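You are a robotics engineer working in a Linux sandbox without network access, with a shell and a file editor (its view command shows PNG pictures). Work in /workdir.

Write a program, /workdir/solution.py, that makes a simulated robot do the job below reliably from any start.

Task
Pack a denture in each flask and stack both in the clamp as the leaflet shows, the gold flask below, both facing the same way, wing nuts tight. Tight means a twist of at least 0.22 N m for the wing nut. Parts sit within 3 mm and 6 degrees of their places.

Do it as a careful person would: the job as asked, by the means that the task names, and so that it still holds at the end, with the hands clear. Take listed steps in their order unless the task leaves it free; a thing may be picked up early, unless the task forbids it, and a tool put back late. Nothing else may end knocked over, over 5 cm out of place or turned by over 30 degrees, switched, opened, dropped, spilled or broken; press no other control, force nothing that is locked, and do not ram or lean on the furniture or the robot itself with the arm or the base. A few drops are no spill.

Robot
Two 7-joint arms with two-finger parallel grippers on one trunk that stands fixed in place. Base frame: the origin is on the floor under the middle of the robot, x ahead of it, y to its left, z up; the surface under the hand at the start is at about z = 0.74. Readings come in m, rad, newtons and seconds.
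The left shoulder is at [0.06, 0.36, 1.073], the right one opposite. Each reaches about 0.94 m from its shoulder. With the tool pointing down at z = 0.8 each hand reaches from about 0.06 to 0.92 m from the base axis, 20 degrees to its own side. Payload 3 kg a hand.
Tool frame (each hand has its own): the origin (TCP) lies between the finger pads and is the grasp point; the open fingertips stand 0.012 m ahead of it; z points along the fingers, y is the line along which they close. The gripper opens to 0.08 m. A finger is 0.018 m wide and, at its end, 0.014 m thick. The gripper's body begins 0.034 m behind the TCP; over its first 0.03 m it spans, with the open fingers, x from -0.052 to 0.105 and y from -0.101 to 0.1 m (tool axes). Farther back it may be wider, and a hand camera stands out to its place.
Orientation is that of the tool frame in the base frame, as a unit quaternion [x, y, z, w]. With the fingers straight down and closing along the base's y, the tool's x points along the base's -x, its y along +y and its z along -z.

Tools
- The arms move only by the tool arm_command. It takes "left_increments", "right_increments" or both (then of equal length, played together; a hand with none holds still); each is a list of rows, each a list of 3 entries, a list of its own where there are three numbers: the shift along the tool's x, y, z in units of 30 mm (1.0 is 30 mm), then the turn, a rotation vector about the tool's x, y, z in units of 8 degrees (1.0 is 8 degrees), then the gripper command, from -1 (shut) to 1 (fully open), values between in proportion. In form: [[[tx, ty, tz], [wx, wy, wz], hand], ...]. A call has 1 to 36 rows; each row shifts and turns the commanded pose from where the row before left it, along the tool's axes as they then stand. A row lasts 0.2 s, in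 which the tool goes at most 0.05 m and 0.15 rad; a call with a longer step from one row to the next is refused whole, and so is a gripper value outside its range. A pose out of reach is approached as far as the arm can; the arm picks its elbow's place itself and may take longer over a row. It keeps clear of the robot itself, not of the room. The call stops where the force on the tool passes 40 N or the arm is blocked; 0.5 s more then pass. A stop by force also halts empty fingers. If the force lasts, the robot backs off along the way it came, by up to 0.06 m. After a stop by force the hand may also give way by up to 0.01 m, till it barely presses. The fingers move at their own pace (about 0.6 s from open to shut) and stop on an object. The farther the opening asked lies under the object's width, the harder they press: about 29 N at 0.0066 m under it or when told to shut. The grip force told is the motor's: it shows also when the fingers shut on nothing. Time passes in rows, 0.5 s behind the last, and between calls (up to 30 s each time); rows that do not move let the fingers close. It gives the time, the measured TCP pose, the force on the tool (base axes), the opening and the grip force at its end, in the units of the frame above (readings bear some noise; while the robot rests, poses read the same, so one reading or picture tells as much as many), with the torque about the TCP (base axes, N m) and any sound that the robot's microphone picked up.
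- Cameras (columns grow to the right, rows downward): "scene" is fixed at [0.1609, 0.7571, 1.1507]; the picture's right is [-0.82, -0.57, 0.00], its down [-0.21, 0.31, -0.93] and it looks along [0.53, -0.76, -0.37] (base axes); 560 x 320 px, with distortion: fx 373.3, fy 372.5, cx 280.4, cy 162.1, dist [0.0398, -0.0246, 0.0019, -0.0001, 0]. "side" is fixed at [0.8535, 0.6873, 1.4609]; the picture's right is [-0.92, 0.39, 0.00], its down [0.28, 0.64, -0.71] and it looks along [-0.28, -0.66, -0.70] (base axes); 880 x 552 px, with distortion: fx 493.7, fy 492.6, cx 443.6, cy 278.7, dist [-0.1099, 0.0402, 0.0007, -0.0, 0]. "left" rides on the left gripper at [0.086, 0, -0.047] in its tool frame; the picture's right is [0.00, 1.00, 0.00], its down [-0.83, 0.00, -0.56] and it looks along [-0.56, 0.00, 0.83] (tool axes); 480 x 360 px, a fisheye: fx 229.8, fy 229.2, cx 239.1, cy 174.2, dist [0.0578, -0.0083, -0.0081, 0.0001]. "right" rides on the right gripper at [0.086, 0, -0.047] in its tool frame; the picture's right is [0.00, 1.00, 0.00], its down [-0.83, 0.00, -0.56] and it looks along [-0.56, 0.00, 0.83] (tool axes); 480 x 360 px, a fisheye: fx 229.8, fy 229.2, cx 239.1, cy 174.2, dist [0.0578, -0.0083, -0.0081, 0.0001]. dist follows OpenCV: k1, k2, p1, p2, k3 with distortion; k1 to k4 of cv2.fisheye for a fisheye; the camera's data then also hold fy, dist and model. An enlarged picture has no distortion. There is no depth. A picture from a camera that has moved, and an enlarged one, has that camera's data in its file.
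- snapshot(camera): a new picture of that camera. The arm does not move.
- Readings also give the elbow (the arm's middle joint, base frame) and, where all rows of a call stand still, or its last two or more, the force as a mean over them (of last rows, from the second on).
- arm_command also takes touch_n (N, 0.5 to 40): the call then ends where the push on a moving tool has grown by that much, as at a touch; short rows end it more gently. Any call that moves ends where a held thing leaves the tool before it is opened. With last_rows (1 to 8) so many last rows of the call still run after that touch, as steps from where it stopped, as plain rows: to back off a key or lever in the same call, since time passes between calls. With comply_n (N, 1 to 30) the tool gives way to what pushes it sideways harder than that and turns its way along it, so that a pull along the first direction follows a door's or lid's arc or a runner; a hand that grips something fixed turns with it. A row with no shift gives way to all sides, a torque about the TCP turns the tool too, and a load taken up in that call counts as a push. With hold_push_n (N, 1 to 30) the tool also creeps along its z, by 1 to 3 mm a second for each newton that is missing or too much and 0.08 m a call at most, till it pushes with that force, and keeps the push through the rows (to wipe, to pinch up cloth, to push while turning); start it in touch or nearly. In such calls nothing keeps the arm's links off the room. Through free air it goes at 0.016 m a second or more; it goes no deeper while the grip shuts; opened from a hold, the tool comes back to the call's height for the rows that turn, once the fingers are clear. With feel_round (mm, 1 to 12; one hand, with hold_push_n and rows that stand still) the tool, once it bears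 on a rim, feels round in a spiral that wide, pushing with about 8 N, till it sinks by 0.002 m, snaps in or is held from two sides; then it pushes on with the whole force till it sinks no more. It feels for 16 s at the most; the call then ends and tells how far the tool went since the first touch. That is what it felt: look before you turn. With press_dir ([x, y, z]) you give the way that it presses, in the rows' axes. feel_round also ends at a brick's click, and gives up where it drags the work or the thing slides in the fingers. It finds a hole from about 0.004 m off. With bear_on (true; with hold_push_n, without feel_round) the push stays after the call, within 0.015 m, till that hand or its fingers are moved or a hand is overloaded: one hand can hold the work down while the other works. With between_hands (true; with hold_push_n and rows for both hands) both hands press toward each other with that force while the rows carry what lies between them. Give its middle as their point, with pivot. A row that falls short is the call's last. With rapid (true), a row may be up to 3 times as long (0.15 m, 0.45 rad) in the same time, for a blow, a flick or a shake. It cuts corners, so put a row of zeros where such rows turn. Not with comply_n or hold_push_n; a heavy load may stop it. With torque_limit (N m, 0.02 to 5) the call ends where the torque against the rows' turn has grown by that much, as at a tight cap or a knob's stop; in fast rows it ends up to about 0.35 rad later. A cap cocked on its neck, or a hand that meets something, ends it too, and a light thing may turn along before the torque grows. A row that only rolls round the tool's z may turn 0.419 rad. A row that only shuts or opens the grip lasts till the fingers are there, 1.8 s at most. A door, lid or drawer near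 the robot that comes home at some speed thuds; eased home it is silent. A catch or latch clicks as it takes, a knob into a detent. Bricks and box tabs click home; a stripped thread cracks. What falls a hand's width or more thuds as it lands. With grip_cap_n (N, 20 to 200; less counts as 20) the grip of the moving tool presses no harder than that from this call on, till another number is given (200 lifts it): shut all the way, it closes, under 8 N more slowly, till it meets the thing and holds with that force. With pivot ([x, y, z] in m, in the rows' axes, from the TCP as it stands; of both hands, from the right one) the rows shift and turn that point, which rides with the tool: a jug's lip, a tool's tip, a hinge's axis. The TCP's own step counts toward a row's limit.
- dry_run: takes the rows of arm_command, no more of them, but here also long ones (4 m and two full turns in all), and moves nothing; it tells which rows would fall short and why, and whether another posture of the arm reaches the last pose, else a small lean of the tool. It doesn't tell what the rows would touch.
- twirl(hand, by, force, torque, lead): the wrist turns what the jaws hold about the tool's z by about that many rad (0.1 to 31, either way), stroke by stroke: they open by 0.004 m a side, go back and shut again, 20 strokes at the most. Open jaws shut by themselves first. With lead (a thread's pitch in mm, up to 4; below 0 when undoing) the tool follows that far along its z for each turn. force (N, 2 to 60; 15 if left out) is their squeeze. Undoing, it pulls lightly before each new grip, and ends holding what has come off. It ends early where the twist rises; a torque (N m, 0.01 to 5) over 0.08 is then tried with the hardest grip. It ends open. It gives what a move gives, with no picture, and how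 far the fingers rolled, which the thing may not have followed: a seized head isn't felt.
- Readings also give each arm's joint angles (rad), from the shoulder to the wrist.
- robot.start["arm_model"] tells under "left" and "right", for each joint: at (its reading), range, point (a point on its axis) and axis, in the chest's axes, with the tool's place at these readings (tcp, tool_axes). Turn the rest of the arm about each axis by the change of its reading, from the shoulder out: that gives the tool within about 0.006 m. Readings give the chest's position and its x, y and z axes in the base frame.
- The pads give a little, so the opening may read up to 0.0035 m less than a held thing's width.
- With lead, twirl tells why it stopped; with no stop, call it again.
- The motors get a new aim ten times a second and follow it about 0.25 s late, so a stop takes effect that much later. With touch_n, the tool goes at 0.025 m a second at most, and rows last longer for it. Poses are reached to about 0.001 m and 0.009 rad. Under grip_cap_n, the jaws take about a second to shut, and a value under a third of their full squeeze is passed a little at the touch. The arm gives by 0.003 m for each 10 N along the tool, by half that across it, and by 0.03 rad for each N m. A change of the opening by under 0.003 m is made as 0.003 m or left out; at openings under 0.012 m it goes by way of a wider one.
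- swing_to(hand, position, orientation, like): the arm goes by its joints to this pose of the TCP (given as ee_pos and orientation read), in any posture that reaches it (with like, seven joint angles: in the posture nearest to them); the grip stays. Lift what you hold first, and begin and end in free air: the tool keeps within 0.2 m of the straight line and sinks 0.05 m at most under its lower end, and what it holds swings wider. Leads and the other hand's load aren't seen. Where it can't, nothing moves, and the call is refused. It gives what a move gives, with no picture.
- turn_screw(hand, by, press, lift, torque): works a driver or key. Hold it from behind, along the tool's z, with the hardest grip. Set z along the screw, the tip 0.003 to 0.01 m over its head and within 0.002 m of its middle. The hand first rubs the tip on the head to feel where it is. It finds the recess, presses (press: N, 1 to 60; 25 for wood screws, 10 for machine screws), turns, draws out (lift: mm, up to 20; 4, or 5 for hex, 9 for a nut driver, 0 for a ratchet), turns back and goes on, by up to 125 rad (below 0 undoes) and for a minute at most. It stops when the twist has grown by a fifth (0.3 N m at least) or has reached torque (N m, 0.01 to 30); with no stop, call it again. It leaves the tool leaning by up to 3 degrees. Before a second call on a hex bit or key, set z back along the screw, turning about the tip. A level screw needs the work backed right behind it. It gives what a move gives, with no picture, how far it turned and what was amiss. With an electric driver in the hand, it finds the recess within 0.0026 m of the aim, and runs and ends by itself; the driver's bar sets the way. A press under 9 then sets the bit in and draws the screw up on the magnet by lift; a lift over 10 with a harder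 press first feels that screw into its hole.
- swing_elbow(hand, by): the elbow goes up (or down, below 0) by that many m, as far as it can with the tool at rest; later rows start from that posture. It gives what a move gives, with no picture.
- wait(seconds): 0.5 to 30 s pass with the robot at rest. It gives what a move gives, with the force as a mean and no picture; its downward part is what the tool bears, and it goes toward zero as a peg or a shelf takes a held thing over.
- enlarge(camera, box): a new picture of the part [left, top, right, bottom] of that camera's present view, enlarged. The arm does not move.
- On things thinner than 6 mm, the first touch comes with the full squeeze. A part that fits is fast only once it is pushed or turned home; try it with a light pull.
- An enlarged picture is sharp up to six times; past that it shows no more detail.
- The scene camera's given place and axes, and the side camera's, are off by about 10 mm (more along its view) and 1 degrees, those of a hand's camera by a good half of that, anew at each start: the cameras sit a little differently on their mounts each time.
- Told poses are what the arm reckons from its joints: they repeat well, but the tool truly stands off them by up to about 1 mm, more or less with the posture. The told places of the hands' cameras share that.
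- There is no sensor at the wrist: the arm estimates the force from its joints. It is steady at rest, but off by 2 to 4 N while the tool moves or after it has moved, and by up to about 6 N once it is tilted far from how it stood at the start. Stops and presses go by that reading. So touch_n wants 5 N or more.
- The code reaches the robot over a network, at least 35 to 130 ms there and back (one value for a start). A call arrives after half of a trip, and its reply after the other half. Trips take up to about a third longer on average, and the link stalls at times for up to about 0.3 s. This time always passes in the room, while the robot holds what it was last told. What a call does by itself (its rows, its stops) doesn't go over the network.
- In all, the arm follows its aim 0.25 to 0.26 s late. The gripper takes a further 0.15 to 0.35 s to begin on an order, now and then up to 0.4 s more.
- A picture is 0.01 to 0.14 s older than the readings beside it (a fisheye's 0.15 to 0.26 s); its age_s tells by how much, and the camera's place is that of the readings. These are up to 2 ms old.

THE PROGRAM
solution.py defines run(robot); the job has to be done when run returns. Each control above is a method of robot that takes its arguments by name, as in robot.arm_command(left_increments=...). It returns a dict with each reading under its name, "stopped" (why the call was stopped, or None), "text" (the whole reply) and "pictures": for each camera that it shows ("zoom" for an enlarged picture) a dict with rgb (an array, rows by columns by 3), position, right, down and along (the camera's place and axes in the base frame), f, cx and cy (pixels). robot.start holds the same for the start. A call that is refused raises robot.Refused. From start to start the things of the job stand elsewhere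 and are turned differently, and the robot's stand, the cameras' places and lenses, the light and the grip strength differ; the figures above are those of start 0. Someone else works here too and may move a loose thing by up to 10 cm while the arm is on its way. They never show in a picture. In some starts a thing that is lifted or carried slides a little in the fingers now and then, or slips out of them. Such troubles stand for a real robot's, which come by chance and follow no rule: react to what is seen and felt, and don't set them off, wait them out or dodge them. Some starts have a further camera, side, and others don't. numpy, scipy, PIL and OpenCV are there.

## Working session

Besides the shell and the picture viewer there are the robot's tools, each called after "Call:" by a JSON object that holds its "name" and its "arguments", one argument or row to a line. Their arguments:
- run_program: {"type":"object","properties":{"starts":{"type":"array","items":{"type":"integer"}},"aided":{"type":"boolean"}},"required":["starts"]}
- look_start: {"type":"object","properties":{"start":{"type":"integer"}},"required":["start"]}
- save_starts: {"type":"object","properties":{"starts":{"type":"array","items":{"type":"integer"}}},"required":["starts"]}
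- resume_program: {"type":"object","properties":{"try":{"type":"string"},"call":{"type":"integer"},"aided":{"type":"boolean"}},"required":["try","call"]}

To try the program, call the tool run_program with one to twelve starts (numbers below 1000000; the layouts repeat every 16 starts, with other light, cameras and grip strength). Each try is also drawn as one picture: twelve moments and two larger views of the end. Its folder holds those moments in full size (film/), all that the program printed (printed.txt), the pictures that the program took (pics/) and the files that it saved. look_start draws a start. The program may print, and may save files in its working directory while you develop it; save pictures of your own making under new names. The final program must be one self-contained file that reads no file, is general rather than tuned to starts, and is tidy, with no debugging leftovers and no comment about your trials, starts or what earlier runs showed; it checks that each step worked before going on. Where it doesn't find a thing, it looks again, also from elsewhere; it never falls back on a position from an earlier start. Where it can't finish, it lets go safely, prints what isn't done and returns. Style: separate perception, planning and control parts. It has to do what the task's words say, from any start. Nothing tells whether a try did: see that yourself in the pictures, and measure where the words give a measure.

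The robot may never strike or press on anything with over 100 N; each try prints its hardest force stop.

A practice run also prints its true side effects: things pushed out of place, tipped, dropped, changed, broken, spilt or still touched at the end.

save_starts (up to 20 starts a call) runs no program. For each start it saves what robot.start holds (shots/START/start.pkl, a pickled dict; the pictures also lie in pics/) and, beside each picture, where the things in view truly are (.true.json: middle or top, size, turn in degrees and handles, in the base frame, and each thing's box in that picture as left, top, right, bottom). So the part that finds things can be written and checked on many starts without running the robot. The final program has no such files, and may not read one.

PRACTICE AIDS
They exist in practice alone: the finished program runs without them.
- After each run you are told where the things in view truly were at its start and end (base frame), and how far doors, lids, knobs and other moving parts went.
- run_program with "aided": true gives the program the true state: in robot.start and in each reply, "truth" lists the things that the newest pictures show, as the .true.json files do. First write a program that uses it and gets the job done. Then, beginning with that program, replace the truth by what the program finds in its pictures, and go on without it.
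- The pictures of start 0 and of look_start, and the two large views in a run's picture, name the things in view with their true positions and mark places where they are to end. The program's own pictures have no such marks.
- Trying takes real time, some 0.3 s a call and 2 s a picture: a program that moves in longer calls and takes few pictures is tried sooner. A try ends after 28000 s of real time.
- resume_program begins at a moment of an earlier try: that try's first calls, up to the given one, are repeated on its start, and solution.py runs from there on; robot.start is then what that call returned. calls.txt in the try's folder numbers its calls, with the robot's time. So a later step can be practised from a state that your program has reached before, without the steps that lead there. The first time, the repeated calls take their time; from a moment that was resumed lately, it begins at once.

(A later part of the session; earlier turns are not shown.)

```bash
cd /workdir && cat src/40_arm.py
```

```text
# =============================================================================
# Control
# =============================================================================

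class Mishap(Exception):
    """Something turned out other than planned; the job looks again and retries."""


@dataclass
class Load:
    """What a hand holds, and its pose in the tool frame."""
    thing: Thing
    grip: Grip
    pose: np.ndarray


class Arm:
    def __init__(self, robot, side):
        self.robot, self.side = robot, side
        self.reply = robot.start
        self.lens = robot.snapshot(camera=side)["pictures"][side]
        self.linkage = Linkage(side, robot.start)
        self.mount = NOMINAL_MOUNT
        self.opening = self.gap
        self.load = None

    def reading(self, name):
        return np.array(self.reply[f"{self.side}_{name}"])

    @property
    def gap(self):
        return float(self.reading("finger_gap"))

    @property
    def joints(self):
        return self.reading("joint angles")

    @property
    def tool(self):
        return pose_of(Rotation.from_quat(self.reading("orientation")).as_matrix(), self.reading("ee_pos"))

    @property
    def hand(self):
        """The triangles of the palm and the fingers, a little enlarged, in the tool frame."""
        return np.concatenate([PALM.triangles, Mesh(finger_faces(self.gap - 1.5 * MM)).triangles * (1.05, 1.03, 1.1)])

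    @property
    def pushing(self):
        return np.linalg.norm(self.reading("force")) > 14

    def send(self, steps, **guards):
        """Play steps given in the tool frame. Returns whether a guard or an obstacle ended them early."""
        jaws = float(np.clip(self.opening / 0.04 - 1, -1, 1))
        rows = [[(step[:3, 3] / 0.03).tolist(), (turn_between(np.eye(4), step) / (8 * DEG)).tolist(), jaws]
                for step in steps]
        for first in range(0, len(rows), 36):
            if self.take_reply(self.robot.arm_command(**{f"{self.side}_increments": rows[first:first + 36]}, **guards)):
                return True
        return False

    def take_reply(self, reply):
        """Note the readings after a motion. Returns why it was stopped, if it was."""
        self.reply = reply
        if self.load:
            thing = self.load.thing
            thing.pose = self.tool @ self.load.pose
            if self.gap < min(0.3 * self.load.grip.width, 2.5) * MM:
                self.load = None
                raise Mishap(f"the {thing.kind.name} slipped out of the fingers")
            if "left the tool" in (reply["stopped"] or ""):
                self.send([np.eye(4)] * 6)
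                raise Mishap(f"the {thing.kind.name} slid in the fingers")
        return reply["stopped"]

    def move(self, *waypoints, step=0.045, **guards):
        """Go through the waypoints. Without guards, being stopped is a mishap."""
        poses = [self.tool]
        for waypoint in waypoints:
            poses += path_between(self.side, poses[-1], waypoint, step)
        stopped = self.send([inverse(here) @ there for here, there in zip(poses, poses[1:])], **guards)
        if stopped and not guards:
            raise Mishap(f"the {self.side} arm was stopped: {self.reply['stopped']}")
        if not stopped and distance(self.tool, poses[-1]) > 10 * MM:
            raise Mishap(f"the {self.side} arm can't reach its goal")
        return stopped

    def creep(self, *waypoints):
        """Go slowly where there is little room, and stop at a touch."""
        if self.move(*waypoints, step=0.01, touch_n=14) or self.pushing:
            raise Mishap(f"something is in the way of the {self.side} hand")

    def settle(self, goal, tolerance=0.4 * MM):
        """Go to a pose in free air, correcting what the joints' friction leaves over."""
        for _ in range(4):
            self.move(goal, step=0.025)
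            if self.pushing:
                raise Mishap(f"something is in the way of the {self.side} hand")
            if np.linalg.norm((self.tool - goal)[:2, 3]) < tolerance and distance(self.tool, goal) < 1.5 * MM:
                return
        if distance(self.tool, goal) > 3 * MM:
            raise Mishap(f"the {self.side} arm can't reach its goal")

    def clear_height(self, tool):
        """The height at which a tool of this attitude, and its load, pass over the posts."""
        points = HAND_CORNERS
        if self.load:
            points = np.vstack([points, apply(self.load.pose, self.load.thing.kind.mesh.corners)])
        return max(POST_TOP + 0.025 - (points @ tool[2, :3]).min(), POST_TOP + 0.055)

    def rise_to(self, height):
        if self.tool[2, 3] < height - 0.004:
            self.move(at_least(self.tool, height))

    def swing(self, goal, joints):
        """Go to a pose by the joints, which keeps the elbow upright; by rows along that way if that is refused."""
        try:
            if self.take_reply(self.robot.swing_to(hand=self.side, position=goal[:3, 3].tolist(), like=joints.tolist(),
                                                   orientation=Rotation.from_matrix(goal[:3, :3]).as_quat().tolist())):
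                raise Mishap(f"the {self.side} arm was stopped: {self.reply['stopped']}")
        except self.robot.Refused:
            self.move(*(at_least(pose, self.clear_height(pose)) for pose in self.linkage.way(self.joints, joints)), goal)

    def travel(self, goal, bound_for=None):
        """Go up, over everything, and down to the goal, in a posture that suits the pose that is to follow."""
        bound_for = goal if bound_for is None else bound_for
        height = max(self.clear_height(self.tool), self.clear_height(goal))
        self.rise_to(height)
        joints = self.linkage.joints_for(at_least(goal, height), bound_for)
        if np.linalg.norm((self.tool - goal)[:2, 3]) < 0.11 and abs(joints - self.joints).max() < 0.5:
            self.move(at_least(goal, height), goal, step=0.025)
            return
        sag = max(0, *(self.clear_height(pose) - pose[2, 3] for pose in self.linkage.way(self.joints, joints)))
        self.rise_to(self.tool[2, 3] + sag)
        above = raised(at_least(goal, height), sag)
        self.swing(above, self.linkage.joints_for(above, bound_for))
        if distance(self.tool, goal) > 4 * MM or not self.load and abs(self.gap - self.opening) > 2 * MM:
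            self.move(goal, step=0.02)

    def park(self):
        goal = shift(*PARKED * (1, OUTWARD[self.side], 1)) @ DOWN
        if distance(self.tool, goal) > 0.04:
            self.travel(goal)

    def open_to(self, opening):
        self.opening, self.load = opening, None
        self.send([np.eye(4)])

    def enlarge(self, middle, half):
        """A picture of a square part of the hand camera's view."""
        height, width = self.lens["rgb"].shape[:2]
        middle = np.clip(middle, half, (width - half, height - half))
        shot = self.robot.enlarge(camera=self.side, box=[*(middle - half).tolist(), *(middle + half).tolist()])
        shot = shot["pictures"]["zoom"]
        axes = Rotation.from_matrix(np.stack([shot["right"], shot["down"], shot["along"]], 1)).as_matrix()
        tool = pose_of(axes @ NOMINAL_MOUNT[:3, :3].T, self.reading("ee_pos"))
        return Picture(shot["rgb"], shot["f"], (shot["cx"], shot["cy"]), tool @ self.mount, apply(tool, self.hand))

    def sees(self, tool, points):
        """The share of the points that neither the hand nor its load would hide, with the tool in this pose."""
        triangles = np.concatenate([self.hand, apply(self.load.pose, self.load.thing.kind.mesh.triangles)])
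        return 1 - hidden(apply(inverse(tool @ self.mount), points), apply(inverse(self.mount), triangles)).mean()

    def look(self, points, margin):
        """A picture that frames the points with a margin round them."""
        points = (points[:, None] + grid_moves([margin] * 3, margin) * 0.8).reshape(-1, 3)
        local = apply(inverse(self.tool @ self.mount), points)
        angles = np.minimum(np.arctan2(np.hypot(local[:, 0], local[:, 1]), local[:, 2]), 1.2)
        angles *= np.polyval([*self.lens["dist"][::-1], 1], angles ** 2)
        pixels = unit(local[:, :2]) * angles[:, None] * self.lens["f"] + (self.lens["cx"], self.lens["cy"])
        low, high = np.clip([pixels.min(0), pixels.max(0)], (35, 10), (445, 325))
        half = np.clip((high - low).max() / 2, 40, 130)
        return self.enlarge(np.minimum((low + high) / 2, (445 - half, 325 - half)), half)

    def look_at(self, thing, margin=8 * MM):
        return self.look(apply(thing.pose, thing.kind.mesh.corners), margin)

    def calibrate(self):
        """Find where the hand's camera really sits by looking at the fingers."""
        for lean in (50, 35, 20):
            self.move(shift(0.36, 0.22 * OUTWARD[self.side], 1.06) @ turn(y=lean * DEG) @ DOWN)
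            shots = []
            for opening in (0.02, 0.08):
                self.open_to(opening)
                self.open_to(opening)
                for finger in (-1, 1):
                    picture = self.enlarge((self.lens["cx"] + finger * 2350 * (opening / 2 + 0.01), 280), 65)
                    shots.append((Picture(picture.rgb, picture.focal, picture.centre, NOMINAL_MOUNT), self.gap))
            fit = calibrate_mount(shots)
            if fit.score > 0.7:
                self.mount = fit.pose
                return
        raise Mishap(f"the {self.side} camera doesn't show the fingers")

    def survey(self, offset):
        """Triples of pictures that cover this arm's half of the bench."""
        self.opening = 0.08
        triples = []
        for x, y, lean, row in ((0.42, 0.115, 18, 110), (0.58, 0.115, 14, 110), (0.69, 0.115, 0, 125),
                                (0.72, 0.34, 2, 120), (0.58, 0.34, 14, 110), (0.42, 0.34, 18, 110)):
            triples.append([])
            for back, aside in ((0, 0), (0, 0.04), (0.04, 0)):
                eye = shift(x - back - offset, (y + aside - offset) * OUTWARD[self.side], 1.09)
                self.travel(eye @ turn(y=lean * DEG) @ DOWN @ shift(*-NOMINAL_MOUNT[:3, 3]))
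                triples[-1].append(self.enlarge((240, row), 100))
        return triples

    def check_load(self, blockers):
        """Measure how the load sits in the fingers."""
        kind, believed = self.load.thing.kind, self.load.pose
        pinch = apply(believed, np.array(self.load.grip.at) * MM)

        def look(margin):
            picture = self.look_at(self.load.thing, margin)
            return picture.variant(blockers, picture.pose @ inverse(self.mount))

        def search(picture, sags, span, play):
            guesses = [shift(*pinch) @ turn(x * DEG, y * DEG) @ shift(*-pinch) @ believed for x, y in sags]
            return locate(kind.mesh, [picture], guesses, (span, 2 * MM, span),
                          [span / 8, 0.3 * MM, span / 5, play, play, 2 * DEG], 4, np.array(self.load.grip.at) * MM)

        close = look(7 * MM)
        fits = [search(close, [(0, 0)], 3 * MM, play) for play in (0.02 * DEG, 3 * DEG)]
        if plainest(fits).score < 0.55:
            wide = look(18 * MM)
            fits += [search(wide, [(0, 0)], 12 * MM, 0.5 * DEG),
                     search(wide, itertools.product(range(-21, 22, 7), range(-42, 43, 7)), 12 * MM, 4 * DEG)]
        fit = plainest(fits)
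        if fit.score < (0.36 if fit is fits[0] else 0.46):
            raise Mishap(f"the {kind.name} can't be made out in the fingers")
        self.load.pose = nearest_twin(kind, fit.pose, believed)
        self.load.thing.pose = self.tool @ self.load.pose
```

```bash
cd /workdir && cat src/50_job.py
```

```text
class Worker:
    """Finds, takes and sets down parts with both arms."""

    LEEWAY = 42 * MM                # how far the peg board may end from its place

    def __init__(self, robot):
        self.robot = robot
        self.arms = {side: Arm(robot, side) for side in SIDES}
        self.scene = Scene()
        self.surveys = 0
        self.handled = None         # the thing that was reached for last
        self.hauled = np.zeros(3)   # how far the peg board has been slid

    def call_arm(self, side):
        """An arm with the bench to itself."""
        for other in self.arms.values():
            if other.side != side:
                other.park()
        return self.arms[side]

    def survey(self):
        offset = 0.015 * (self.surveys % 3)
        self.surveys += 1
        self.scene.read_survey([triple for side in SIDES for triple in self.call_arm(side).survey(offset)])

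    def unblocked(self, pictures, thing, absent=None):
        return [picture.variant(self.scene.blockers(thing, absent)) for picture in pictures]

    def check_load(self, arm):
        arm.check_load(self.scene.blockers(arm.load.thing))

    def track(self, thing, pictures, span, floor=0.45):
        """Update a thing's pose from pictures. It keeps its height."""
        pictures = self.unblocked(pictures, thing)
        level = tilt_of(thing.pose) < 4 * DEG
        yaws = (0, -6, 6) if span > 8 * MM and thing.kind.period else (0,)
        fit = locate(thing.kind.mesh, pictures, [thing.pose @ turn(z=yaw * DEG) for yaw in yaws],
                     (span, span, 2 * MM * (len(pictures) > 1)), FLAT_DOUBT if level else FREE_DOUBT, 2, (0, 0, 0))
        fit = plainest([polish(thing.kind.mesh, pictures, pose) for pose in (fit.pose, thing.pose)])
        if fit.score < floor:
            raise Mishap(f"the {thing.kind.name} isn't where it was")
        sight = thing.middle - pictures[-1].eye
        rise = thing.kind.foot(fit.pose) - thing.kind.foot(thing.pose)
        thing.pose = levelled(fit.pose, thing.pose[2, 3]) if level else nudged(fit.pose, -rise * sight / sight[2])

    def view(self, point, radius):
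        """Enlarged pictures of a place from two sides."""
        arm = self.call_arm("left" if point[1] > 0 else "right")
        arm.opening = 0.08
        x, y, _ = point - shoulder_of(arm.side)
        pictures = []
        for aside in (-0.05, 0.05):
            arm.travel(shift(*shoulder_of(arm.side)[:2], 1.01) @ turn(z=np.arctan2(y, x))
                       @ shift(np.clip(np.hypot(x, y) + 0.02, 0.34, 0.74), aside) @ DOWN)
            pictures.append(arm.look(point[None], radius))
        return pictures

    def inspect(self, thing, span=8 * MM):
        """Whether a close look confirms a part near its place; it also settles how the part lies."""
        pictures = self.view(thing.middle, thing.kind.mesh.radius + span + 12 * MM)
        fit = fit_anyhow(thing.kind, self.unblocked(pictures, thing), thing.middle, (span, span, min(span, 20 * MM)))
        found = replace(thing, pose=grounded(thing.kind, fit.pose))
        beneath = [shows_through(found, other, self.unblocked(pictures, other, thing))
                   for other in self.scene.things if other is not thing and other.overlap(found) > 0.3]
        floor = max([0.72 if self.scene.floats(found) else 0.45 if thing.kind.small else 0.5] + [score + 0.05 for score in beneath])
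        unmistakable = fit.score > 0.65 and not thing.kind.small and not thing.kind.two_coloured
        if fit.score < floor or not unmistakable and colour_share(thing.kind, thing.colour, fit.pose, pictures) < 0.25:
            return False
        thing.pose, thing.score = found.pose, fit.score
        return True

    def grasp(self, thing, pinch):
        """Shut the fingers on a thing, looking at it on the way down."""
        arm, self.handled = self.call_arm(pinch.side), thing
        on_thing = inverse(thing.pose) @ pinch.tool
        arm.opening = pinch.opening
        thing.failures += (pinch.tool,)
        arm.travel(raised(pinch.tool, 0.1), pinch.tool)
        self.track(thing, [arm.look_at(thing, 15 * MM)], 12 * MM)
        arm.creep(nudged(thing.pose @ on_thing, 0.03 * pinch.way_up))
        self.track(thing, [arm.look_at(thing)], 4 * MM)
        goal = thing.pose @ on_thing
        arm.settle(nudged(goal, 0.022 * pinch.way_up), 0.8 * MM)
        arm.move(*(nudged(goal, rest * MM * pinch.way_up) for rest in (3, 1, 0)), step=0.004, touch_n=9)
        if distance(arm.tool, goal) > 2.5 * MM:
            raise Mishap(f"something is in the way of the {thing.kind.name}")
        arm.open_to(0)
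        if not -4.5 < arm.gap / MM - pinch.grip.width < 5:
            raise Mishap(f"the fingers missed the {thing.kind.name}")
        arm.load, thing.failures = Load(thing, pinch.grip, inverse(arm.tool) @ goal @ pinch.held), ()
        return arm

    def pick(self, thing, pinch):
        """Take a thing and lift it clear of its neighbours."""
        arm = self.grasp(thing, pinch)
        arm.move(nudged(arm.tool, 0.02 * pinch.way_up), step=0.005)
        arm.move(raised(arm.tool, 0.04), step=0.015)
        self.check_load(arm)
        return arm

    def lower(self, arm, target, force):
        """Lower the load onto its target. Returns how far above it the load came to rest."""
        arm.move(raised(arm.tool, target[2, 3] - arm.load.thing.pose[2, 3] - 2.5 * MM), step=0.0025, touch_n=force)
        return arm.load.thing.pose[2, 3] - target[2, 3]

    def insert(self, arm, seat):
        """Lower the load into its seat, feeling round for the way in where it catches."""
        for _ in range(3):
            if self.lower(arm, seat, 12) < 2.8 * MM:
                return
            arm.send([np.eye(4)] * 2, hold_push_n=8, feel_round=3)
            arm.move(raised(arm.tool, 2 * MM))
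        raise Mishap(f"the {arm.load.thing.kind.name} won't go home")

    def let_go(self, arm):
        arm.open_to(release_opening(arm.load.grip))
        arm.move(raised(arm.tool, 0.03), step=0.01)

    def put_down(self, arm):
        """Stand the load on a bare place of the table, as nearly upright as can be."""
        thing, grip, held = arm.load.thing, arm.load.grip, arm.load.pose
        _, place = resting_places(arm.side, thing, grip, held, self.scene.obstacles(thing)).best(arm.side, grip, held)
        if place is None:
            raise Mishap(f"no room for the {thing.kind.name}")
        tool = place @ inverse(held)
        thing.failures += (tool,)
        arm.travel(raised(tool, 0.06), tool)
        self.lower(arm, place, 8)
        self.let_go(arm)
        thing.pose, thing.failures = place, ()

    def haul(self, thing, detour):
        """Slide the bar, or the peg board by a small part, if that makes the part much easier to take. Returns whether it did."""
        if thing.kind is BAR:
            sledge, moves = thing, np.outer((-0.16, -0.11, -0.07, 0.07, 0.11, 0.16), thing.pose[:3, 0] * (1, 1, 0))
        else:
            sledge = next((part for part in self.scene.loose
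                           if thing.kind.small and part.kind is BOARD and distance(part.pose, thing.pose) < 0.11), None)
            moves = np.c_[circle(self.LEEWAY)[::3], np.zeros(8)] - self.hauled
        moves = moves[np.linalg.norm(moves, axis=1) > 0.02]
        plan = sledge and plan_haul(thing, sledge, self.scene, moves, detour.cost - 5 if detour else np.inf)
        if not plan:
            return False
        riders = self.scene.riders(sledge, 0.5)
        arm = self.grasp(sledge, plan[0])
        before = arm.tool
        try:
            arm.move(nudged(before, plan[1]), step=0.003, touch_n=15)
        finally:
            move = (arm.tool - before)[:3, 3] * (1, 1, 0)
            self.hauled += move * (sledge.kind is BOARD)
            for rider in riders:
                rider.pose = nudged(rider.pose, move)
            arm.open_to(plan[0].opening)
        return True

    def sweep(self, thing, detour):
        """Push a thing that can't be taken toward the open with shut fingers. Returns whether it did."""
        plan = (thing.failures or not detour) and plan_sweep(thing, self.scene.obstacles(thing))
        if not plan:
            return False
        side, start, end = plan
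        arm, self.handled = self.call_arm(side), thing
        arm.opening = 0
        arm.travel(raised(start, 0.1), start)
        planned = thing.middle
        thing.failures += (start,)
        arm.creep(raised(start, 0.035))
        self.track(thing, [arm.look_at(thing)], 6 * MM)
        start, end = (nudged(tool, (thing.middle - planned) * (1, 1, 0)) for tool in (start, end))
        arm.creep(raised(start, 0.025), start)
        arm.move(end, step=0.003, touch_n=9)
        thing.pose, thing.failures = nudged(thing.pose, 0.9 * (arm.tool - start)[:3, 3]), ()
        return True

    def loosen(self, thing):
        """Make room round a thing that is hemmed in. Returns the easiest way to take it then."""
        pinch = plan_detour(thing, self.scene.obstacles(thing))
        for remedy in (self.haul, self.sweep, self.sweep):
            if hemmed_in(thing, pinch) and remedy(thing, pinch):
                if not self.inspect(thing, 30 * MM):
                    raise Mishap(f"the {thing.kind.name} isn't where it was pushed")
                pinch = plan_detour(thing, self.scene.obstacles(thing))
        return pinch

    def set_aside(self, thing):
        """Bring a thing to a bare place, to take it again from there."""
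        pinch = self.loosen(thing)
        if pinch is None:
            raise Mishap(f"no way to take the {thing.kind.name}")
        self.put_down(self.pick(thing, pinch))
        if not self.inspect(thing, 20 * MM):
            raise Mishap(f"the {thing.kind.name} isn't where it was put")

    def empty_hands(self):
        for arm in self.arms.values():
            if arm.load:
                arm.move(raised(arm.tool, 0.03 * (arm.tool[2, 3] < POST_TOP + 0.03)), step=0.005)
                with suppress(Mishap):
                    self.check_load(arm)
                self.put_down(arm)
            elif arm.opening == 0:
                arm.open_to(arm.gap + 8 * MM)


# =============================================================================
# The job
# =============================================================================

class Job(Worker):
    ATTEMPTS = 8

    def __init__(self, robot):
        super().__init__(robot)
        self.steps = leaflet_steps()
        self.done = False

    def post(self, index):
        return Thing(POST, "silver", self.scene.clamp.pose @ shift((2 * index - 1) * POST_X * MM, 0, POST_HEIGHT * MM))

    def support_of(self, step):
        return self.scene.stack[-step.support] if step.support else self.scene.clamp

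    def seat_of(self, step, posts=None):
        seat = raised(self.support_of(step).pose, step.rise * MM)
        if step.posts:
            tips = np.array([post.pose[:3, 3] for post in posts or map(self.post, step.posts)])
            x, y, _ = tips[-1] - tips[0]
            seat = shift(*tips.mean(0)[:2], seat[2, 3]) @ turn(z=np.arctan2(y, x))
        return seat

    def targets(self, thing, seat):
        """The first flask may face either way."""
        return twins(thing.kind if self.scene.stack else CLAMP, seat)

    def find(self, step):
        """A loose part for this step, from among its own flask's parts; unless plain to see, it is looked at closely."""
        scene = self.scene
        if scene.clamp is None:
            raise Mishap("no clamp in sight")
        colour = next((later.colour for later in self.steps[len(scene.stack):] if later.kind is LID), None)
        mates = [thing for thing in scene.loose if thing.kind in (TOP, LID) and thing.colour == colour]
        nearest = sorted(scene.loose, key=lambda thing: sum(distance(thing.pose, mate.pose) for mate in mates))
        fitting = [thing for thing in nearest + scene.doubtful if thing.kind is step.kind and thing.colour == step.colour]
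        for thing in sorted(fitting, key=lambda thing: len(thing.failures) // 3):
            if thing in scene.loose and not thing.kind.small and thing.score > 0.75:
                return thing
            (scene.loose if thing in scene.loose else scene.doubtful).remove(thing)
            if self.inspect(thing, (8 if thing.kind.small else 16) * MM) and not scene.accounts_for(thing):
                scene.loose.append(thing)
                return thing
        raise Mishap(f"no {step.kind.name} in sight")

    def fetch(self, step):
        """Take a part so that it can go to its seat. Returns the arm, and the turn of the seat that suits it."""
        thing, seat = self.find(step), self.seat_of(step)
        for rider in self.scene.riders(thing):
            if self.inspect(rider) and rider in self.scene.riders(thing):
                self.set_aside(rider)
        if thing.kind is BAR:
            self.loosen(thing)
        for detours in range(4):
            obstacles = self.scene.obstacles(thing)
            places = Places(self.targets(thing, seat), obstacles)
            pinch = tilt_of(thing.pose) < 8 * DEG and plan_pinch(thing, obstacles, places.cost, thing.kind is NUT)
            detour = pinch and pinch.cost > 12 and not detours and plan_detour(thing, obstacles)
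            if pinch and not (detour and (detour.cost + 8 < pinch.cost or hemmed_in(thing, detour))):
                return self.pick(thing, pinch), inverse(seat) @ places.best(pinch.side, pinch.grip, pinch.held)[1]
            self.set_aside(thing)
        raise Mishap(f"no way to bring the {thing.kind.name} to its seat")

    def choose_release(self, arm, seat):
        """The pose in which to let the load go for its seat, given how it sits in the fingers."""
        thing = arm.load.thing
        poses = [(pose, cost + 3 * np.linalg.norm(turn_between(thing.pose, pose))) for pose, cost in self.targets(thing, seat)]
        _, target = Places(poses, self.scene.obstacles(thing), 0).best(arm.side, arm.load.grip, arm.load.pose)
        if target is None:
            raise Mishap(f"the {thing.kind.name} sits badly in the fingers")
        return target

    def aim_at_stack(self, arm, step, twist):
        """Hold a flask's part just over its seat, and return the pose in which to let it go."""
        support = self.support_of(step)

        def hover(height):
            return raised(self.seat_of(step) @ twist @ inverse(arm.load.pose), height)

        arm.travel(at_least(hover(0), arm.clear_height(hover(0))), hover(0))
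        self.check_load(arm)
        self.find_clamp(arm)
        pictures = [arm.look_at(support)]
        twist = inverse(self.seat_of(step)) @ self.choose_release(arm, self.seat_of(step))
        arm.move(at_least(hover(0), max(arm.tool[2, 3], arm.clear_height(hover(0)))))
        arm.creep(hover((step.entry + 55) * MM))
        self.track(support, pictures + [arm.look_at(support)], 5 * MM, 0.33)
        arm.creep(hover((step.entry + 10) * MM))
        self.check_load(arm)
        arm.creep(hover((step.entry + 5) * MM))
        arm.settle(hover((step.entry + 3) * MM))
        return self.seat_of(step) @ twist

    def find_clamp(self, arm):
        """Follow the clamp if it has shifted, unless the load hides it."""
        clamp = self.scene.clamp
        before = clamp.pose
        pictures = [arm.look(apply(before, CLAMP.mesh.corners * (1, 1, 0.1)), 10 * MM)]
        if len(self.unblocked(pictures, clamp)[0].visible_edges(CLAMP.mesh, before)[0]) > 80:
            self.track(clamp, pictures, 10 * MM, 0.35)
        after, clamp.pose = clamp.pose, before
        if distance(before, after) > 3 * MM or abs(yaw_of(inverse(before) @ after)) > 1.5 * DEG:
            self.scene.move_clamp(after)

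    def aim_at_posts(self, arm, step, twist):
        """Hold a part just over the tips of its posts, and return its seat as measured."""
        posts = [self.post(index) for index in step.posts]

        def hover(height, aside=0.0):
            seat = self.seat_of(step, posts) @ twist
            return raised(seat, posts[0].pose[2, 3] + height - seat[2, 3]) @ inverse(arm.load.pose) @ shift(y=aside)

        tips = np.vstack([post.pose[:3, 3] + grid_moves([7 * MM] * 3, 7 * MM) for post in posts])
        asides = (np.array([36, 52, 68]) + 0.7 * arm.load.grip.width) * MM
        first, second = (hover(0.025, max(way * asides, key=lambda aside: arm.sees(hover(0.025, aside), tips) - 4 * abs(aside)))
                         for way in (-1, 1))
        arm.travel(first, hover(-0.02))
        pictures = [[arm.look_at(post) for post in posts]]
        arm.move(second)
        pictures.append([arm.look_at(post) for post in posts])
        for post, pair in zip(posts, zip(*pictures)):
            self.track(post, pair, 6 * MM, 0.3)
        arm.move(hover(0.01), step=0.025)
        self.check_load(arm)
        arm.settle(hover(0.003))
        return self.seat_of(step, posts) @ twist

    def book_if_seated(self, thing, step):
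        """Count a part to the stack if it lies in its seat."""
        seat = nearest_twin(thing.kind if self.scene.stack else CLAMP, self.seat_of(step), thing.pose)
        if distance(thing.pose, seat) > (6 if step.posts else 4) * MM or np.linalg.norm(turn_between(thing.pose, seat)) > \
                (12 if thing.kind.small else 5) * DEG:
            return False
        thing.pose = levelled(thing.pose, seat[2, 3])
        self.scene.loose.remove(thing)
        self.scene.stack.append(thing)
        return True

    def look_back(self, arm, thing, seat):
        """See how a part lies that was let go on the stack."""
        thing.pose = seat
        pictures = [arm.look_at(thing)]
        arm.move(raised(arm.tool, 0.06))
        pictures = self.unblocked(pictures + [arm.look_at(thing)], thing)
        fits = [locate(thing.kind.mesh, pictures, [seat], [4 * MM] * 3, doubt) for doubt in (FLAT_DOUBT, FREE_DOUBT)]
        fit = plainest([polish(thing.kind.mesh, pictures, pose) for pose in [seat] + [fit.pose for fit in fits]], 0.08)
        if fit.score < 0.4:
            raise Mishap(f"the {thing.kind.name} doesn't show in its seat")
        thing.pose = fit.pose

    def fit_part(self, step):
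        arm, twist = self.fetch(step)
        thing = arm.load.thing
        aim = self.aim_at_posts if step.posts else self.aim_at_stack
        target = aim(arm, step, twist)
        self.insert(arm, target)
        self.let_go(arm)
        self.look_back(arm, thing, target if step.posts else nearest_twin(CLAMP, self.seat_of(step), target))
        if not self.book_if_seated(thing, step):
            raise Mishap(f"the {thing.kind.name} isn't seated")

    def face_nut(self, arm, nut):
        """Bring the open fingers round a nut, and see how high it stands and where its wings point."""
        tool, _ = plan_stroke(arm.side, nut.pose)
        arm.opening = 0.048
        near = distance(arm.tool, tool) < 5 * MM
        if not near:
            arm.travel(raised(tool, 0.028), tool)
        pictures = self.unblocked([arm.look_at(nut, 14 * MM)], nut)
        fit = locate(NUT.mesh, pictures, [nut.pose @ turn(z=yaw * DEG) for yaw in range(-90, 90, 10)],
                     (MM, MM, 4 * MM), [0.2 * MM, 0.2 * MM, 5 * MM, 0.3 * DEG, 0.3 * DEG, 10 * DEG], pivot=(0, 0, 0))
        if fit.score < 0.45:
            raise Mishap("the wing nut isn't on its post")
        nut.pose = shift(*nut.pose[:2, 3], fit.pose[2, 3]) @ turn(z=yaw_of(fit.pose))
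        if not near:
            arm.move(raised(plan_stroke(arm.side, nut.pose)[0], 0.028))

    def stroke(self, arm, nut, pace, torque):
        """Turn a nut as far as the wrist goes in one call. Returns whether it resisted with the torque."""
        self.face_nut(arm, nut)
        tool, angle = plan_stroke(arm.side, nut.pose)
        arm.settle(tool, 0.6 * MM)
        arm.open_to(0)
        before = arm.tool
        count = min(round(angle / pace), 36)
        arm.send([turn(z=pace) @ shift(z=THREAD_LEAD * pace)] * count, torque_limit=torque)
        resisted = "torque" in (arm.reply["stopped"] or "")
        turned = wrap(yaw_of(inverse(before) @ arm.tool) - 2) + 2
        nut.pose = nut.pose @ turn(z=-turned) @ shift(z=-THREAD_LEAD * turned)
        arm.open_to(0.048)
        return resisted

    def tighten(self):
        """Run both nuts down, then tighten them by turns so that the bar stays level."""
        arm = self.call_arm("left" if self.scene.clamp.middle[1] > 0 else "right")
        washers, nuts = self.scene.stack[-4:-2], self.scene.stack[-2:]
        for washer, nut in zip(washers, nuts):
            for _ in range(14):
                if nut.pose[2, 3] < washer.pose[2, 3] + WASHER.height + 2 * MM or self.stroke(arm, nut, 18 * DEG, 0.5):
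                    break
        for pace, torque in ((5 * DEG, 0.4), (1.8 * DEG, 0.65)):
            if not any(all([self.stroke(arm, nut, pace, torque) for nut in nuts]) for _ in range(12)):
                raise Mishap("the wing nuts don't get tight")

    @property
    def step(self):
        return self.steps[len(self.scene.stack)] if len(self.scene.stack) < len(self.steps) else None

    def retrieve(self, thing):
        """Look for the part last handled where it would have come to rest. Returns whether it is there."""
        on_clamp = thing.overlap(self.scene.clamp) > 0.3 and thing.kind is self.step.kind
        for floor in [self.seat_of(self.step)[2, 3]] * on_clamp + [TABLE_Z]:
            thing.pose = raised(thing.pose, floor + thing.kind.mesh.middle[2] + 15 * MM - thing.middle[2])
            if self.inspect(thing, 30 * MM):
                if on_clamp and not self.book_if_seated(thing, self.step):
                    self.set_aside(thing)
                return True
        return False

    def recover(self, thorough):
        self.empty_hands()
        if not (self.handled in self.scene.loose and self.retrieve(self.handled)) or thorough:
            self.survey()

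    def advance(self):
        """Do the next thing that is due."""
        for side, arm in self.arms.items():
            if arm.mount is NOMINAL_MOUNT:
                self.call_arm(side).calibrate()
        if not self.surveys:
            self.survey()
        if self.step:
            self.fit_part(self.step)
        else:
            self.tighten()
            self.done = True

    def work(self):
        """Go through the leaflet; after a mishap, empty the hands, look again and retry."""
        troubles, shaken = Counter(), False
        while not self.done and troubles[len(self.scene.stack)] < self.ATTEMPTS:
            try:
                if shaken and self.surveys:
                    self.recover(thorough=troubles[len(self.scene.stack)] > 1)
                shaken = False
                self.advance()
            except (Mishap, self.robot.Refused) as mishap:
                print(f"Trouble: {mishap}.")
                troubles[len(self.scene.stack)] += 1
                shaken = True

    def withdraw(self):
        for move in (self.empty_hands, *(arm.park for arm in self.arms.values())):
            with suppress(Mishap, self.robot.Refused):
                move()

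    def report(self):
        if self.done:
            return "Both flasks are packed and clamped, and the wing nuts are tight."
        missing = [f"fit the {(step.colour + ' ') * step.kind.two_coloured}{step.kind.name}"
                   for step in self.steps[len(self.scene.stack):]]
        return f"Not done: {', '.join(missing + ['tighten the wing nuts'])}."


def run(robot):
    job = Job(robot)
    job.work()
    job.withdraw()
    print(job.report())
```

```bash
cd /workdir; cat t12.py; cat rec.py; cat ed.py; cat mk.py; cat dev/wrap.py; cat ms.sh
```

```text
from rec import *
import os
if not os.path.exists('tmp/insp.pkl'):
    C=[]
    for d in sorted(glob.glob('runs/02[578]_start*')):
        R=Rec(int(d[5:8]),int(d[14:])); seen=set(); cnt=Counter()
        for n,k,sc,pos in re.findall(r'#(\d+) inspect/fit_anyh (\w+) (\S+) \[([^|]*)\|',open(d+'/log.txt').read()):
            n=int(n); kind=getattr(lib,k)
            if n in seen or cnt[k]>3+4*kind.small: continue
            seen.add(n); cnt[k]+=1; p=np.array(pos.split(),float)*MM
            try: S=R.job(n).scene
            except Exception as e: print(d,e); break
            th=Thing(kind,'',shift(*p)); S.loose=[t for t in S.loose if t.kind is not kind]
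            C.append((d[5:8]+':'+d[14:]+':%d'%n,k,th.middle,[(cv2.imencode('.png',q.rgb)[1],q.focal,q.centre,q.pose,np.concatenate([q.blockers]+S.blockers(th)).astype(np.float32)) for q in R.pics(n,2)]))
    pickle.dump(C,open('tmp/insp.pkl','wb')); sys.exit()
C=[c for c in pickle.load(open('tmp/insp.pkl','rb')) if getattr(lib,c[1]).small==(sys.argv[2]=='small')]
for tag,k,mid,P in sorted(C,key=lambda c:c[1])[int(sys.argv[1])::2]:
    kind=getattr(lib,k); pics=[Picture(cv2.imdecode(p[0],1),*p[1:]) for p in P]; t=time.time()
    f=fit_anyhow(kind,pics,mid,(.01,)*3 if kind.small else (.03,.03,.025))
    if kind.small: print(tag[2:],k[0],'%.2f/%.0f'%(f.score,tilt_of(f.pose)/DEG),end='; ',flush=True) if f.score<.8 else 0
    else: a,b,ea,eb=lib.DBG[-1]; print(tag[2:],k[:3],'%.2f/%.0f %.0f | %.2f/%.0f %.0f %s %.0fs'%(a.score,tilt_of(a.pose)/DEG,ea,b.score,tilt_of(b.pose)/DEG,eb,'FLIP'*(f is b),time.time()-t),flush=True)
"""Rec(run,start): recorded pictures (.pic(n)), scene at a state (.job(call)), surveys, in terms of the current lib"""
from dv import *
import lib,sys,io,re
from rp import replies,dec
class U(pickle.Unpickler):
    def persistent_load(s,k): return None if k=='ROBOT' else getattr(lib,k)
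class Rec:
    def __init__(s,run,st):
        s.d=f'/workdir/runs/{run:03d}_start{st}'; s.R={}; s.last={}; cur=None
        for n,name,kw,r in replies(s.d):
            if 'left_ee_pos' in r: cur=r
            s.R[n]=(name,kw,r); s.last[n]=cur
        s.states=sorted((int(f[:-4].split('_')[-1]),f) for f in glob.glob(s.d+'/state_*.pkl')); s.arms=s.job(s.states[0][0]).arms
    def job(s,n):
        J=U(open(max(x for x in s.states if x[0]<=n)[1],'rb')).load(); J.steps=leaflet_steps()
        for k,v in vars(Scene()).items(): vars(J.scene).setdefault(k,v)
        for t in J.scene.things+J.scene.doubtful:
            if t.kind is BAR: t.colour='any'
        return J
    def pic(s,n):
        name,kw,r=s.R[n]; a=s.arms[kw['camera']]; a.reply=s.last[n]
        class F: enlarge=staticmethod(lambda **k:dec(r))
        a.robot=F; return a.enlarge(np.array([200,200.]),50)
    def pics(s,n,count):
        return [s.pic(k) for k in [k for k in range(min(s.R),n+1) if s.R[k][0]=='enlarge'][-count:]]
    def surveys(s): return [int(x) for x in re.findall(r'#(\d+) read_survey',open(s.d+'/log.txt').read())]
    def triples(s,n): P=s.pics(n,36); return [P[i:i+3] for i in range(0,36,3)]
def sub(f,a,b,n=1):
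    f='/workdir/src/'+f; s=open(f).read(); assert s.count(a)>=1,(f,a[:60]); assert n==0 or s.count(a)==n,(f,a[:60],s.count(a)); open(f,'w').write(s.replace(a,b))
def span(f,a,b,new):
    f='/workdir/src/'+f; s=open(f).read(); i=s.index(a); j=s.index(b,i+1) if b else len(s); open(f,'w').write(s[:i]+new+s[j:])
"""mk.py [stop=K] [state=runs/X/state_..pkl] [extra=dev/foo.py]: dev build of solution.py"""
import sys,glob,base64,zlib
a=dict(x.split('=') for x in sys.argv[1:])
lib=''.join(open(f).read() for f in sorted(glob.glob('/workdir/src/*.py'))); open('/workdir/lib.py','w').write(lib)
s=lib+open('/workdir/dev/wrap.py').read(); st=None; call=0
if 'state' in a:
    f=sorted(glob.glob(a['state']))[0]; st=base64.b64encode(zlib.compress(open(f,'rb').read())); call=int(f[:-4].split('_')[-1]); print(f,'call',call)
s+=f"_STOP={a.get('stop',99)}\n_CALL={call}\n_STATE={st}\n"+(open(a['extra']).read() if 'extra' in a else '')
open('/workdir/solution.py','w').write(s); compile(s,'s','exec')


# ---------------- dev wrapper ----------------
import pickle, io, base64, zlib, time, traceback
_G = globals()
class _P(pickle.Pickler):
    def persistent_id(s, o):
        if isinstance(o, _Rec): return 'ROBOT'
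        if isinstance(o, Kind) or (isinstance(o, type) and o.__module__ == Kind.__module__):
            return next(k for k, v in _G.items() if v is o)
def _dumps(o):
    b = io.BytesIO(); _P(b).dump(o); return b.getvalue()
def _loads(b, robot):
    u = pickle.Unpickler(io.BytesIO(b)); u.persistent_load = lambda k: robot if k == 'ROBOT' else _G[k]; return u.load()
def _v(T):
    return '[%.1f %.1f %.1f|%.1f %.1f %.1f]' % (*T[:3, 3] / MM, T[0, 2] / DEG, T[1, 2] / DEG, yaw_of(T if T[2, 2] > 0 else DOWN @ T) / DEG)
class _Rec:
    def __init__(s, robot, n=0):
        s.r = robot; s.start = robot.start; s.Refused = robot.Refused; s.n = n; s.f = open('replies.pkl', 'wb'); s.t = 0
        s.keep('start', {}, robot.start)
    def keep(s, name, kw, r):
        r = dict(r)
        r['pictures'] = {c: dict(p, rgb=cv2.imencode('.png', p['rgb'])[1]) for c, p in (r.get('pictures') or {}).items()}
        pickle.dump((s.n, name, kw, r), s.f); s.f.flush()
    def __getattr__(s, name):
        def call(**kw):
            try: r = getattr(s.r, name)(**kw)
            except s.Refused as e:
                print('  REFUSED', name, e); raise
            s.n += 1; s.keep(name, kw, r); s.t = r.get('time', s.t)
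            if r.get('stopped') and 'as much as was asked' not in r['stopped']: print('  #%d STOP %s' % (s.n, r['stopped'][:110]))
            if 'feel_round' in kw: print('  #%d FEEL' % s.n, [l for l in r['text'].split('\n') if not l.startswith(('left_', 'right_', 'chest', 'time'))])
            for word in ('sound', 'heard', 'reach', 'short', 'leant'):
                if word in r['text']: i = r['text'].index(word); print('  #%d TEXT %r' % (s.n, r['text'][max(i - 60, 0):i + 90])); break
            return r
        return call
_R = [None]; _HOOK = [None]
def _trace():
    loc = locate
    def locate_(mesh, pictures, guesses, *a, **k):
        fit = loc(mesh, pictures, guesses, *a, **k); st = [f.name for f in traceback.extract_stack()]
        if 'read_survey' not in st:
            name = next((n for n, v in _G.items() if isinstance(v, Kind) and v.mesh is mesh), '?')
            print('  #%d %s/%s %s %.2f %s d%s' % (_R[0].n, st[-3][:8], st[-2][:8], name, fit.score, _v(fit.pose), np.round((fit.pose - guesses[len(guesses) // 2])[:3, 3] / MM, 1)))
            if _HOOK[0]: _HOOK[0](_R[0].n, name, mesh, pictures, guesses, a, k, fit)
        return fit
    _G['locate'] = locate_
    pl = plainest
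    def plainest_(fits, *a):
        fit = pl(fits, *a); st = [f.name for f in traceback.extract_stack()]
        if 'read_survey' not in st: print('  #%d => %s %s %s' % (_R[0].n, st[-2][:8], ' '.join('%.2f%s' % (f.score, '*' * (f is fit)) for f in fits), _v(fit.pose)))
        return fit
    _G['plainest'] = plainest_
    def after(cls, name, text):
        f = getattr(cls, name, None)
        def g(s, *a, **k):
            r = f(s, *a, **k); _R[0].n > 30 and print('  #%d %s %s' % (_R[0].n, name, text(s, r, *a))); return r
        if f: setattr(cls, name, g)
    after(Worker, 'lower', lambda s, r, arm, *a: '%.1f F%s' % (r / MM, np.round(arm.reading('force'), 1)))
    after(Arm, 'open_to', lambda s, r, o: '%.1f gap %.1f N %.0f F%s %s' % (o / MM, s.gap / MM, s.reading('grip_force'), np.round(s.reading('force')), _v(s.tool)))
    after(Scene, 'read_survey', lambda s, r, *a: ' '.join('%s(%.0f,%.0f)%.2f' % (t.kind.name.split()[-1], *t.middle[:2] / MM, t.score) for t in s.things + s.doubtful))
    after(Job, 'stroke', lambda s, r, arm, nut, pace, tq: '%s %.1f %s' % (r, pace / DEG, _v(nut.pose)))
    tg = Job.tighten
    def tighten_(s):
        print('STEP 19 tighten call %d t=%.0f' % (_R[0].n, _R[0].t))
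        if _R[0].f: open('state_19_%d.pkl' % _R[0].n, 'wb').write(_dumps(s))
        if 19 >= _STOP: raise _Stop
        tg(s); print('DONE t=%.0f cpu=%.0f mishaps %d' % (_R[0].t, time.process_time(), open('log.txt').read().count('MISHAP')))
    Job.tighten = tighten_
    pick = Worker.pick
    def pick_(s, thing, t, *a, **k):
        print('  pick %s %s %s lean %.0f cost %.1f %s -> %s' % (thing.kind.name, _v(thing.pose), t.side, np.arccos(-t.tool[2, 2].clip(-1)) / DEG, t.cost, (t.grip.at, t.grip.direction), _v(t.held)))
        return pick(s, thing, t, *a, **k)
    Worker.pick = pick_
    Mishap.__init__ = lambda s, *a: (print('  #%d MISHAP' % _R[0].n, *a), Exception.__init__(s, *a))[1]
    fp = Job.fit_part
    def fit_part_(s, step, *a):
        k = len(s.scene.stack); print('STEP %d %s call %d t=%.0f cpu=%.0f' % (k, step.kind.name, _R[0].n, _R[0].t, time.process_time()))
        if _R[0].f: open('state_%02d_%d.pkl' % (k, _R[0].n), 'wb').write(_dumps(s))
        if k >= _STOP: raise _Stop
        return fp(s, step, *a)
    Job.fit_part = fit_part_
class _Stop(BaseException): pass
_run = run
def _resume(job): job.work()
def run(robot):
    import sys; out = sys.stdout; sys.stdout = open('log.txt', 'w', buffering=1)
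    _trace(); rec = _R[0] = _Rec(robot, _CALL)
    try:
        if _STATE:
            job = _loads(zlib.decompress(base64.b64decode(_STATE)), rec); job.steps = leaflet_steps()
            for a in job.arms.values(): a.linkage = Linkage(a.side, _MODEL)
            _resume(job)
        else: _run(rec)
    except _Stop: pass
    except Exception: print(traceback.format_exc()[-700:])
    sys.stdout = out; print(open('log.txt').read().strip().split('\n')[-1][:200])
_MODEL = {'arm_model': {'left': {'at': [0.1213, 0.13893, 0.08831, 1.96367, -0.01396, 1.03934, 0.21468], 'range': [[-2.86234, 2.86234], [-1.72788, 1.72788], [-2.86234, 2.86234], [0.10472, 3.03687], [-2.86234, 2.86234], [-0.57596, 3.12414], [-3.64774, 2.07694]], 'point': [[0.06, 0.36, 0.0], [0.06, 0.36, 0.0], [0.1034, 0.3547, 0.313], [0.1834, 0.3376, 0.3016], [0.5478, 0.2588, 0.1782], [0.5478, 0.2588, 0.1782], [0.6338, 0.24, 0.0712]], 'axis': [[0.0, 0.0, -1.0], [0.1211, 0.9926, 0.0], [-0.1375, 0.0168, -0.9904], [0.2073, 0.9782, -0.0122], [-0.8421, 0.1848, 0.5066], [0.2142, 0.9768, -0.0002], [-0.0001, 0.0002, 1.0]], 'slides': [False, False, False, False, False, False, False], 'tcp': [0.6338, 0.24, -0.0288], 'tool_axes': [[-1.0, 0.0013, -0.0001], [0.0013, 1.0, -0.0002], [0.0001, -0.0002, -1.0]]}, 'right': {'at': [0.19949, -0.1878, 0.09093, 2.33054, 0.02042, 0.99711, 0.27768], 'range': [[-2.86234, 2.86234], [-1.72788, 1.72788], [-2.86234, 2.86234], [0.10472, 3.03687], [-2.86234, 2.86234], [-0.57596, 3.12414], [-3.64774, 2.07694]], 'point': [[0.06, -0.36, 0.0], [0.06, -0.36, 0.0], [0.0022, -0.3717, 0.3104], [0.0798, -0.3484, 0.3258], [0.4327, -0.246, 0.187], [0.4327, -0.246, 0.187], [0.5174, -0.2218, 0.0801]], 'axis': [[0.0, 0.0, 1.0], [-0.1982, 0.9802, 0.0], [-0.183, -0.037, 0.9824], [-0.2848, 0.9585, -0.0169], [0.8082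, 0.2305, -0.5419], [-0.2742, 0.9617, 0.0002], [0.0008, 0.0004, -1.0]], 'slides': [False, False, False, False, False, False, False], 'tcp': [0.5175, -0.2218, -0.0199], 'tool_axes': [[-1.0, -0.0001, -0.0008], [-0.0001, 1.0, 0.0004], [0.0008, 0.0004, -1.0]]}}, 'chest position': [0.0, 0.0, 1.0731]}
#!/bin/bash
# ms.sh RUN : mishaps per start
for d in runs/$1_start*; do echo "$d $(grep -h DONE $d/log.txt)"; grep -E "MISHAP|Error|leant on" $d/log.txt | sed -E 's/^ *//; s/TEXT.*(the (left|right) [a-z ]* leant on something, up to [0-9]* N).*/\1/; s/arm was stopped: stopped in row//' | awk '{n=$1; $1=""; if($0==p){printf " %s",n}else{printf "\n  %s: %s",substr($0,1,100),n}; p=$0}' | sed 's/MISHAP //' | grep -v '^$'; done
```

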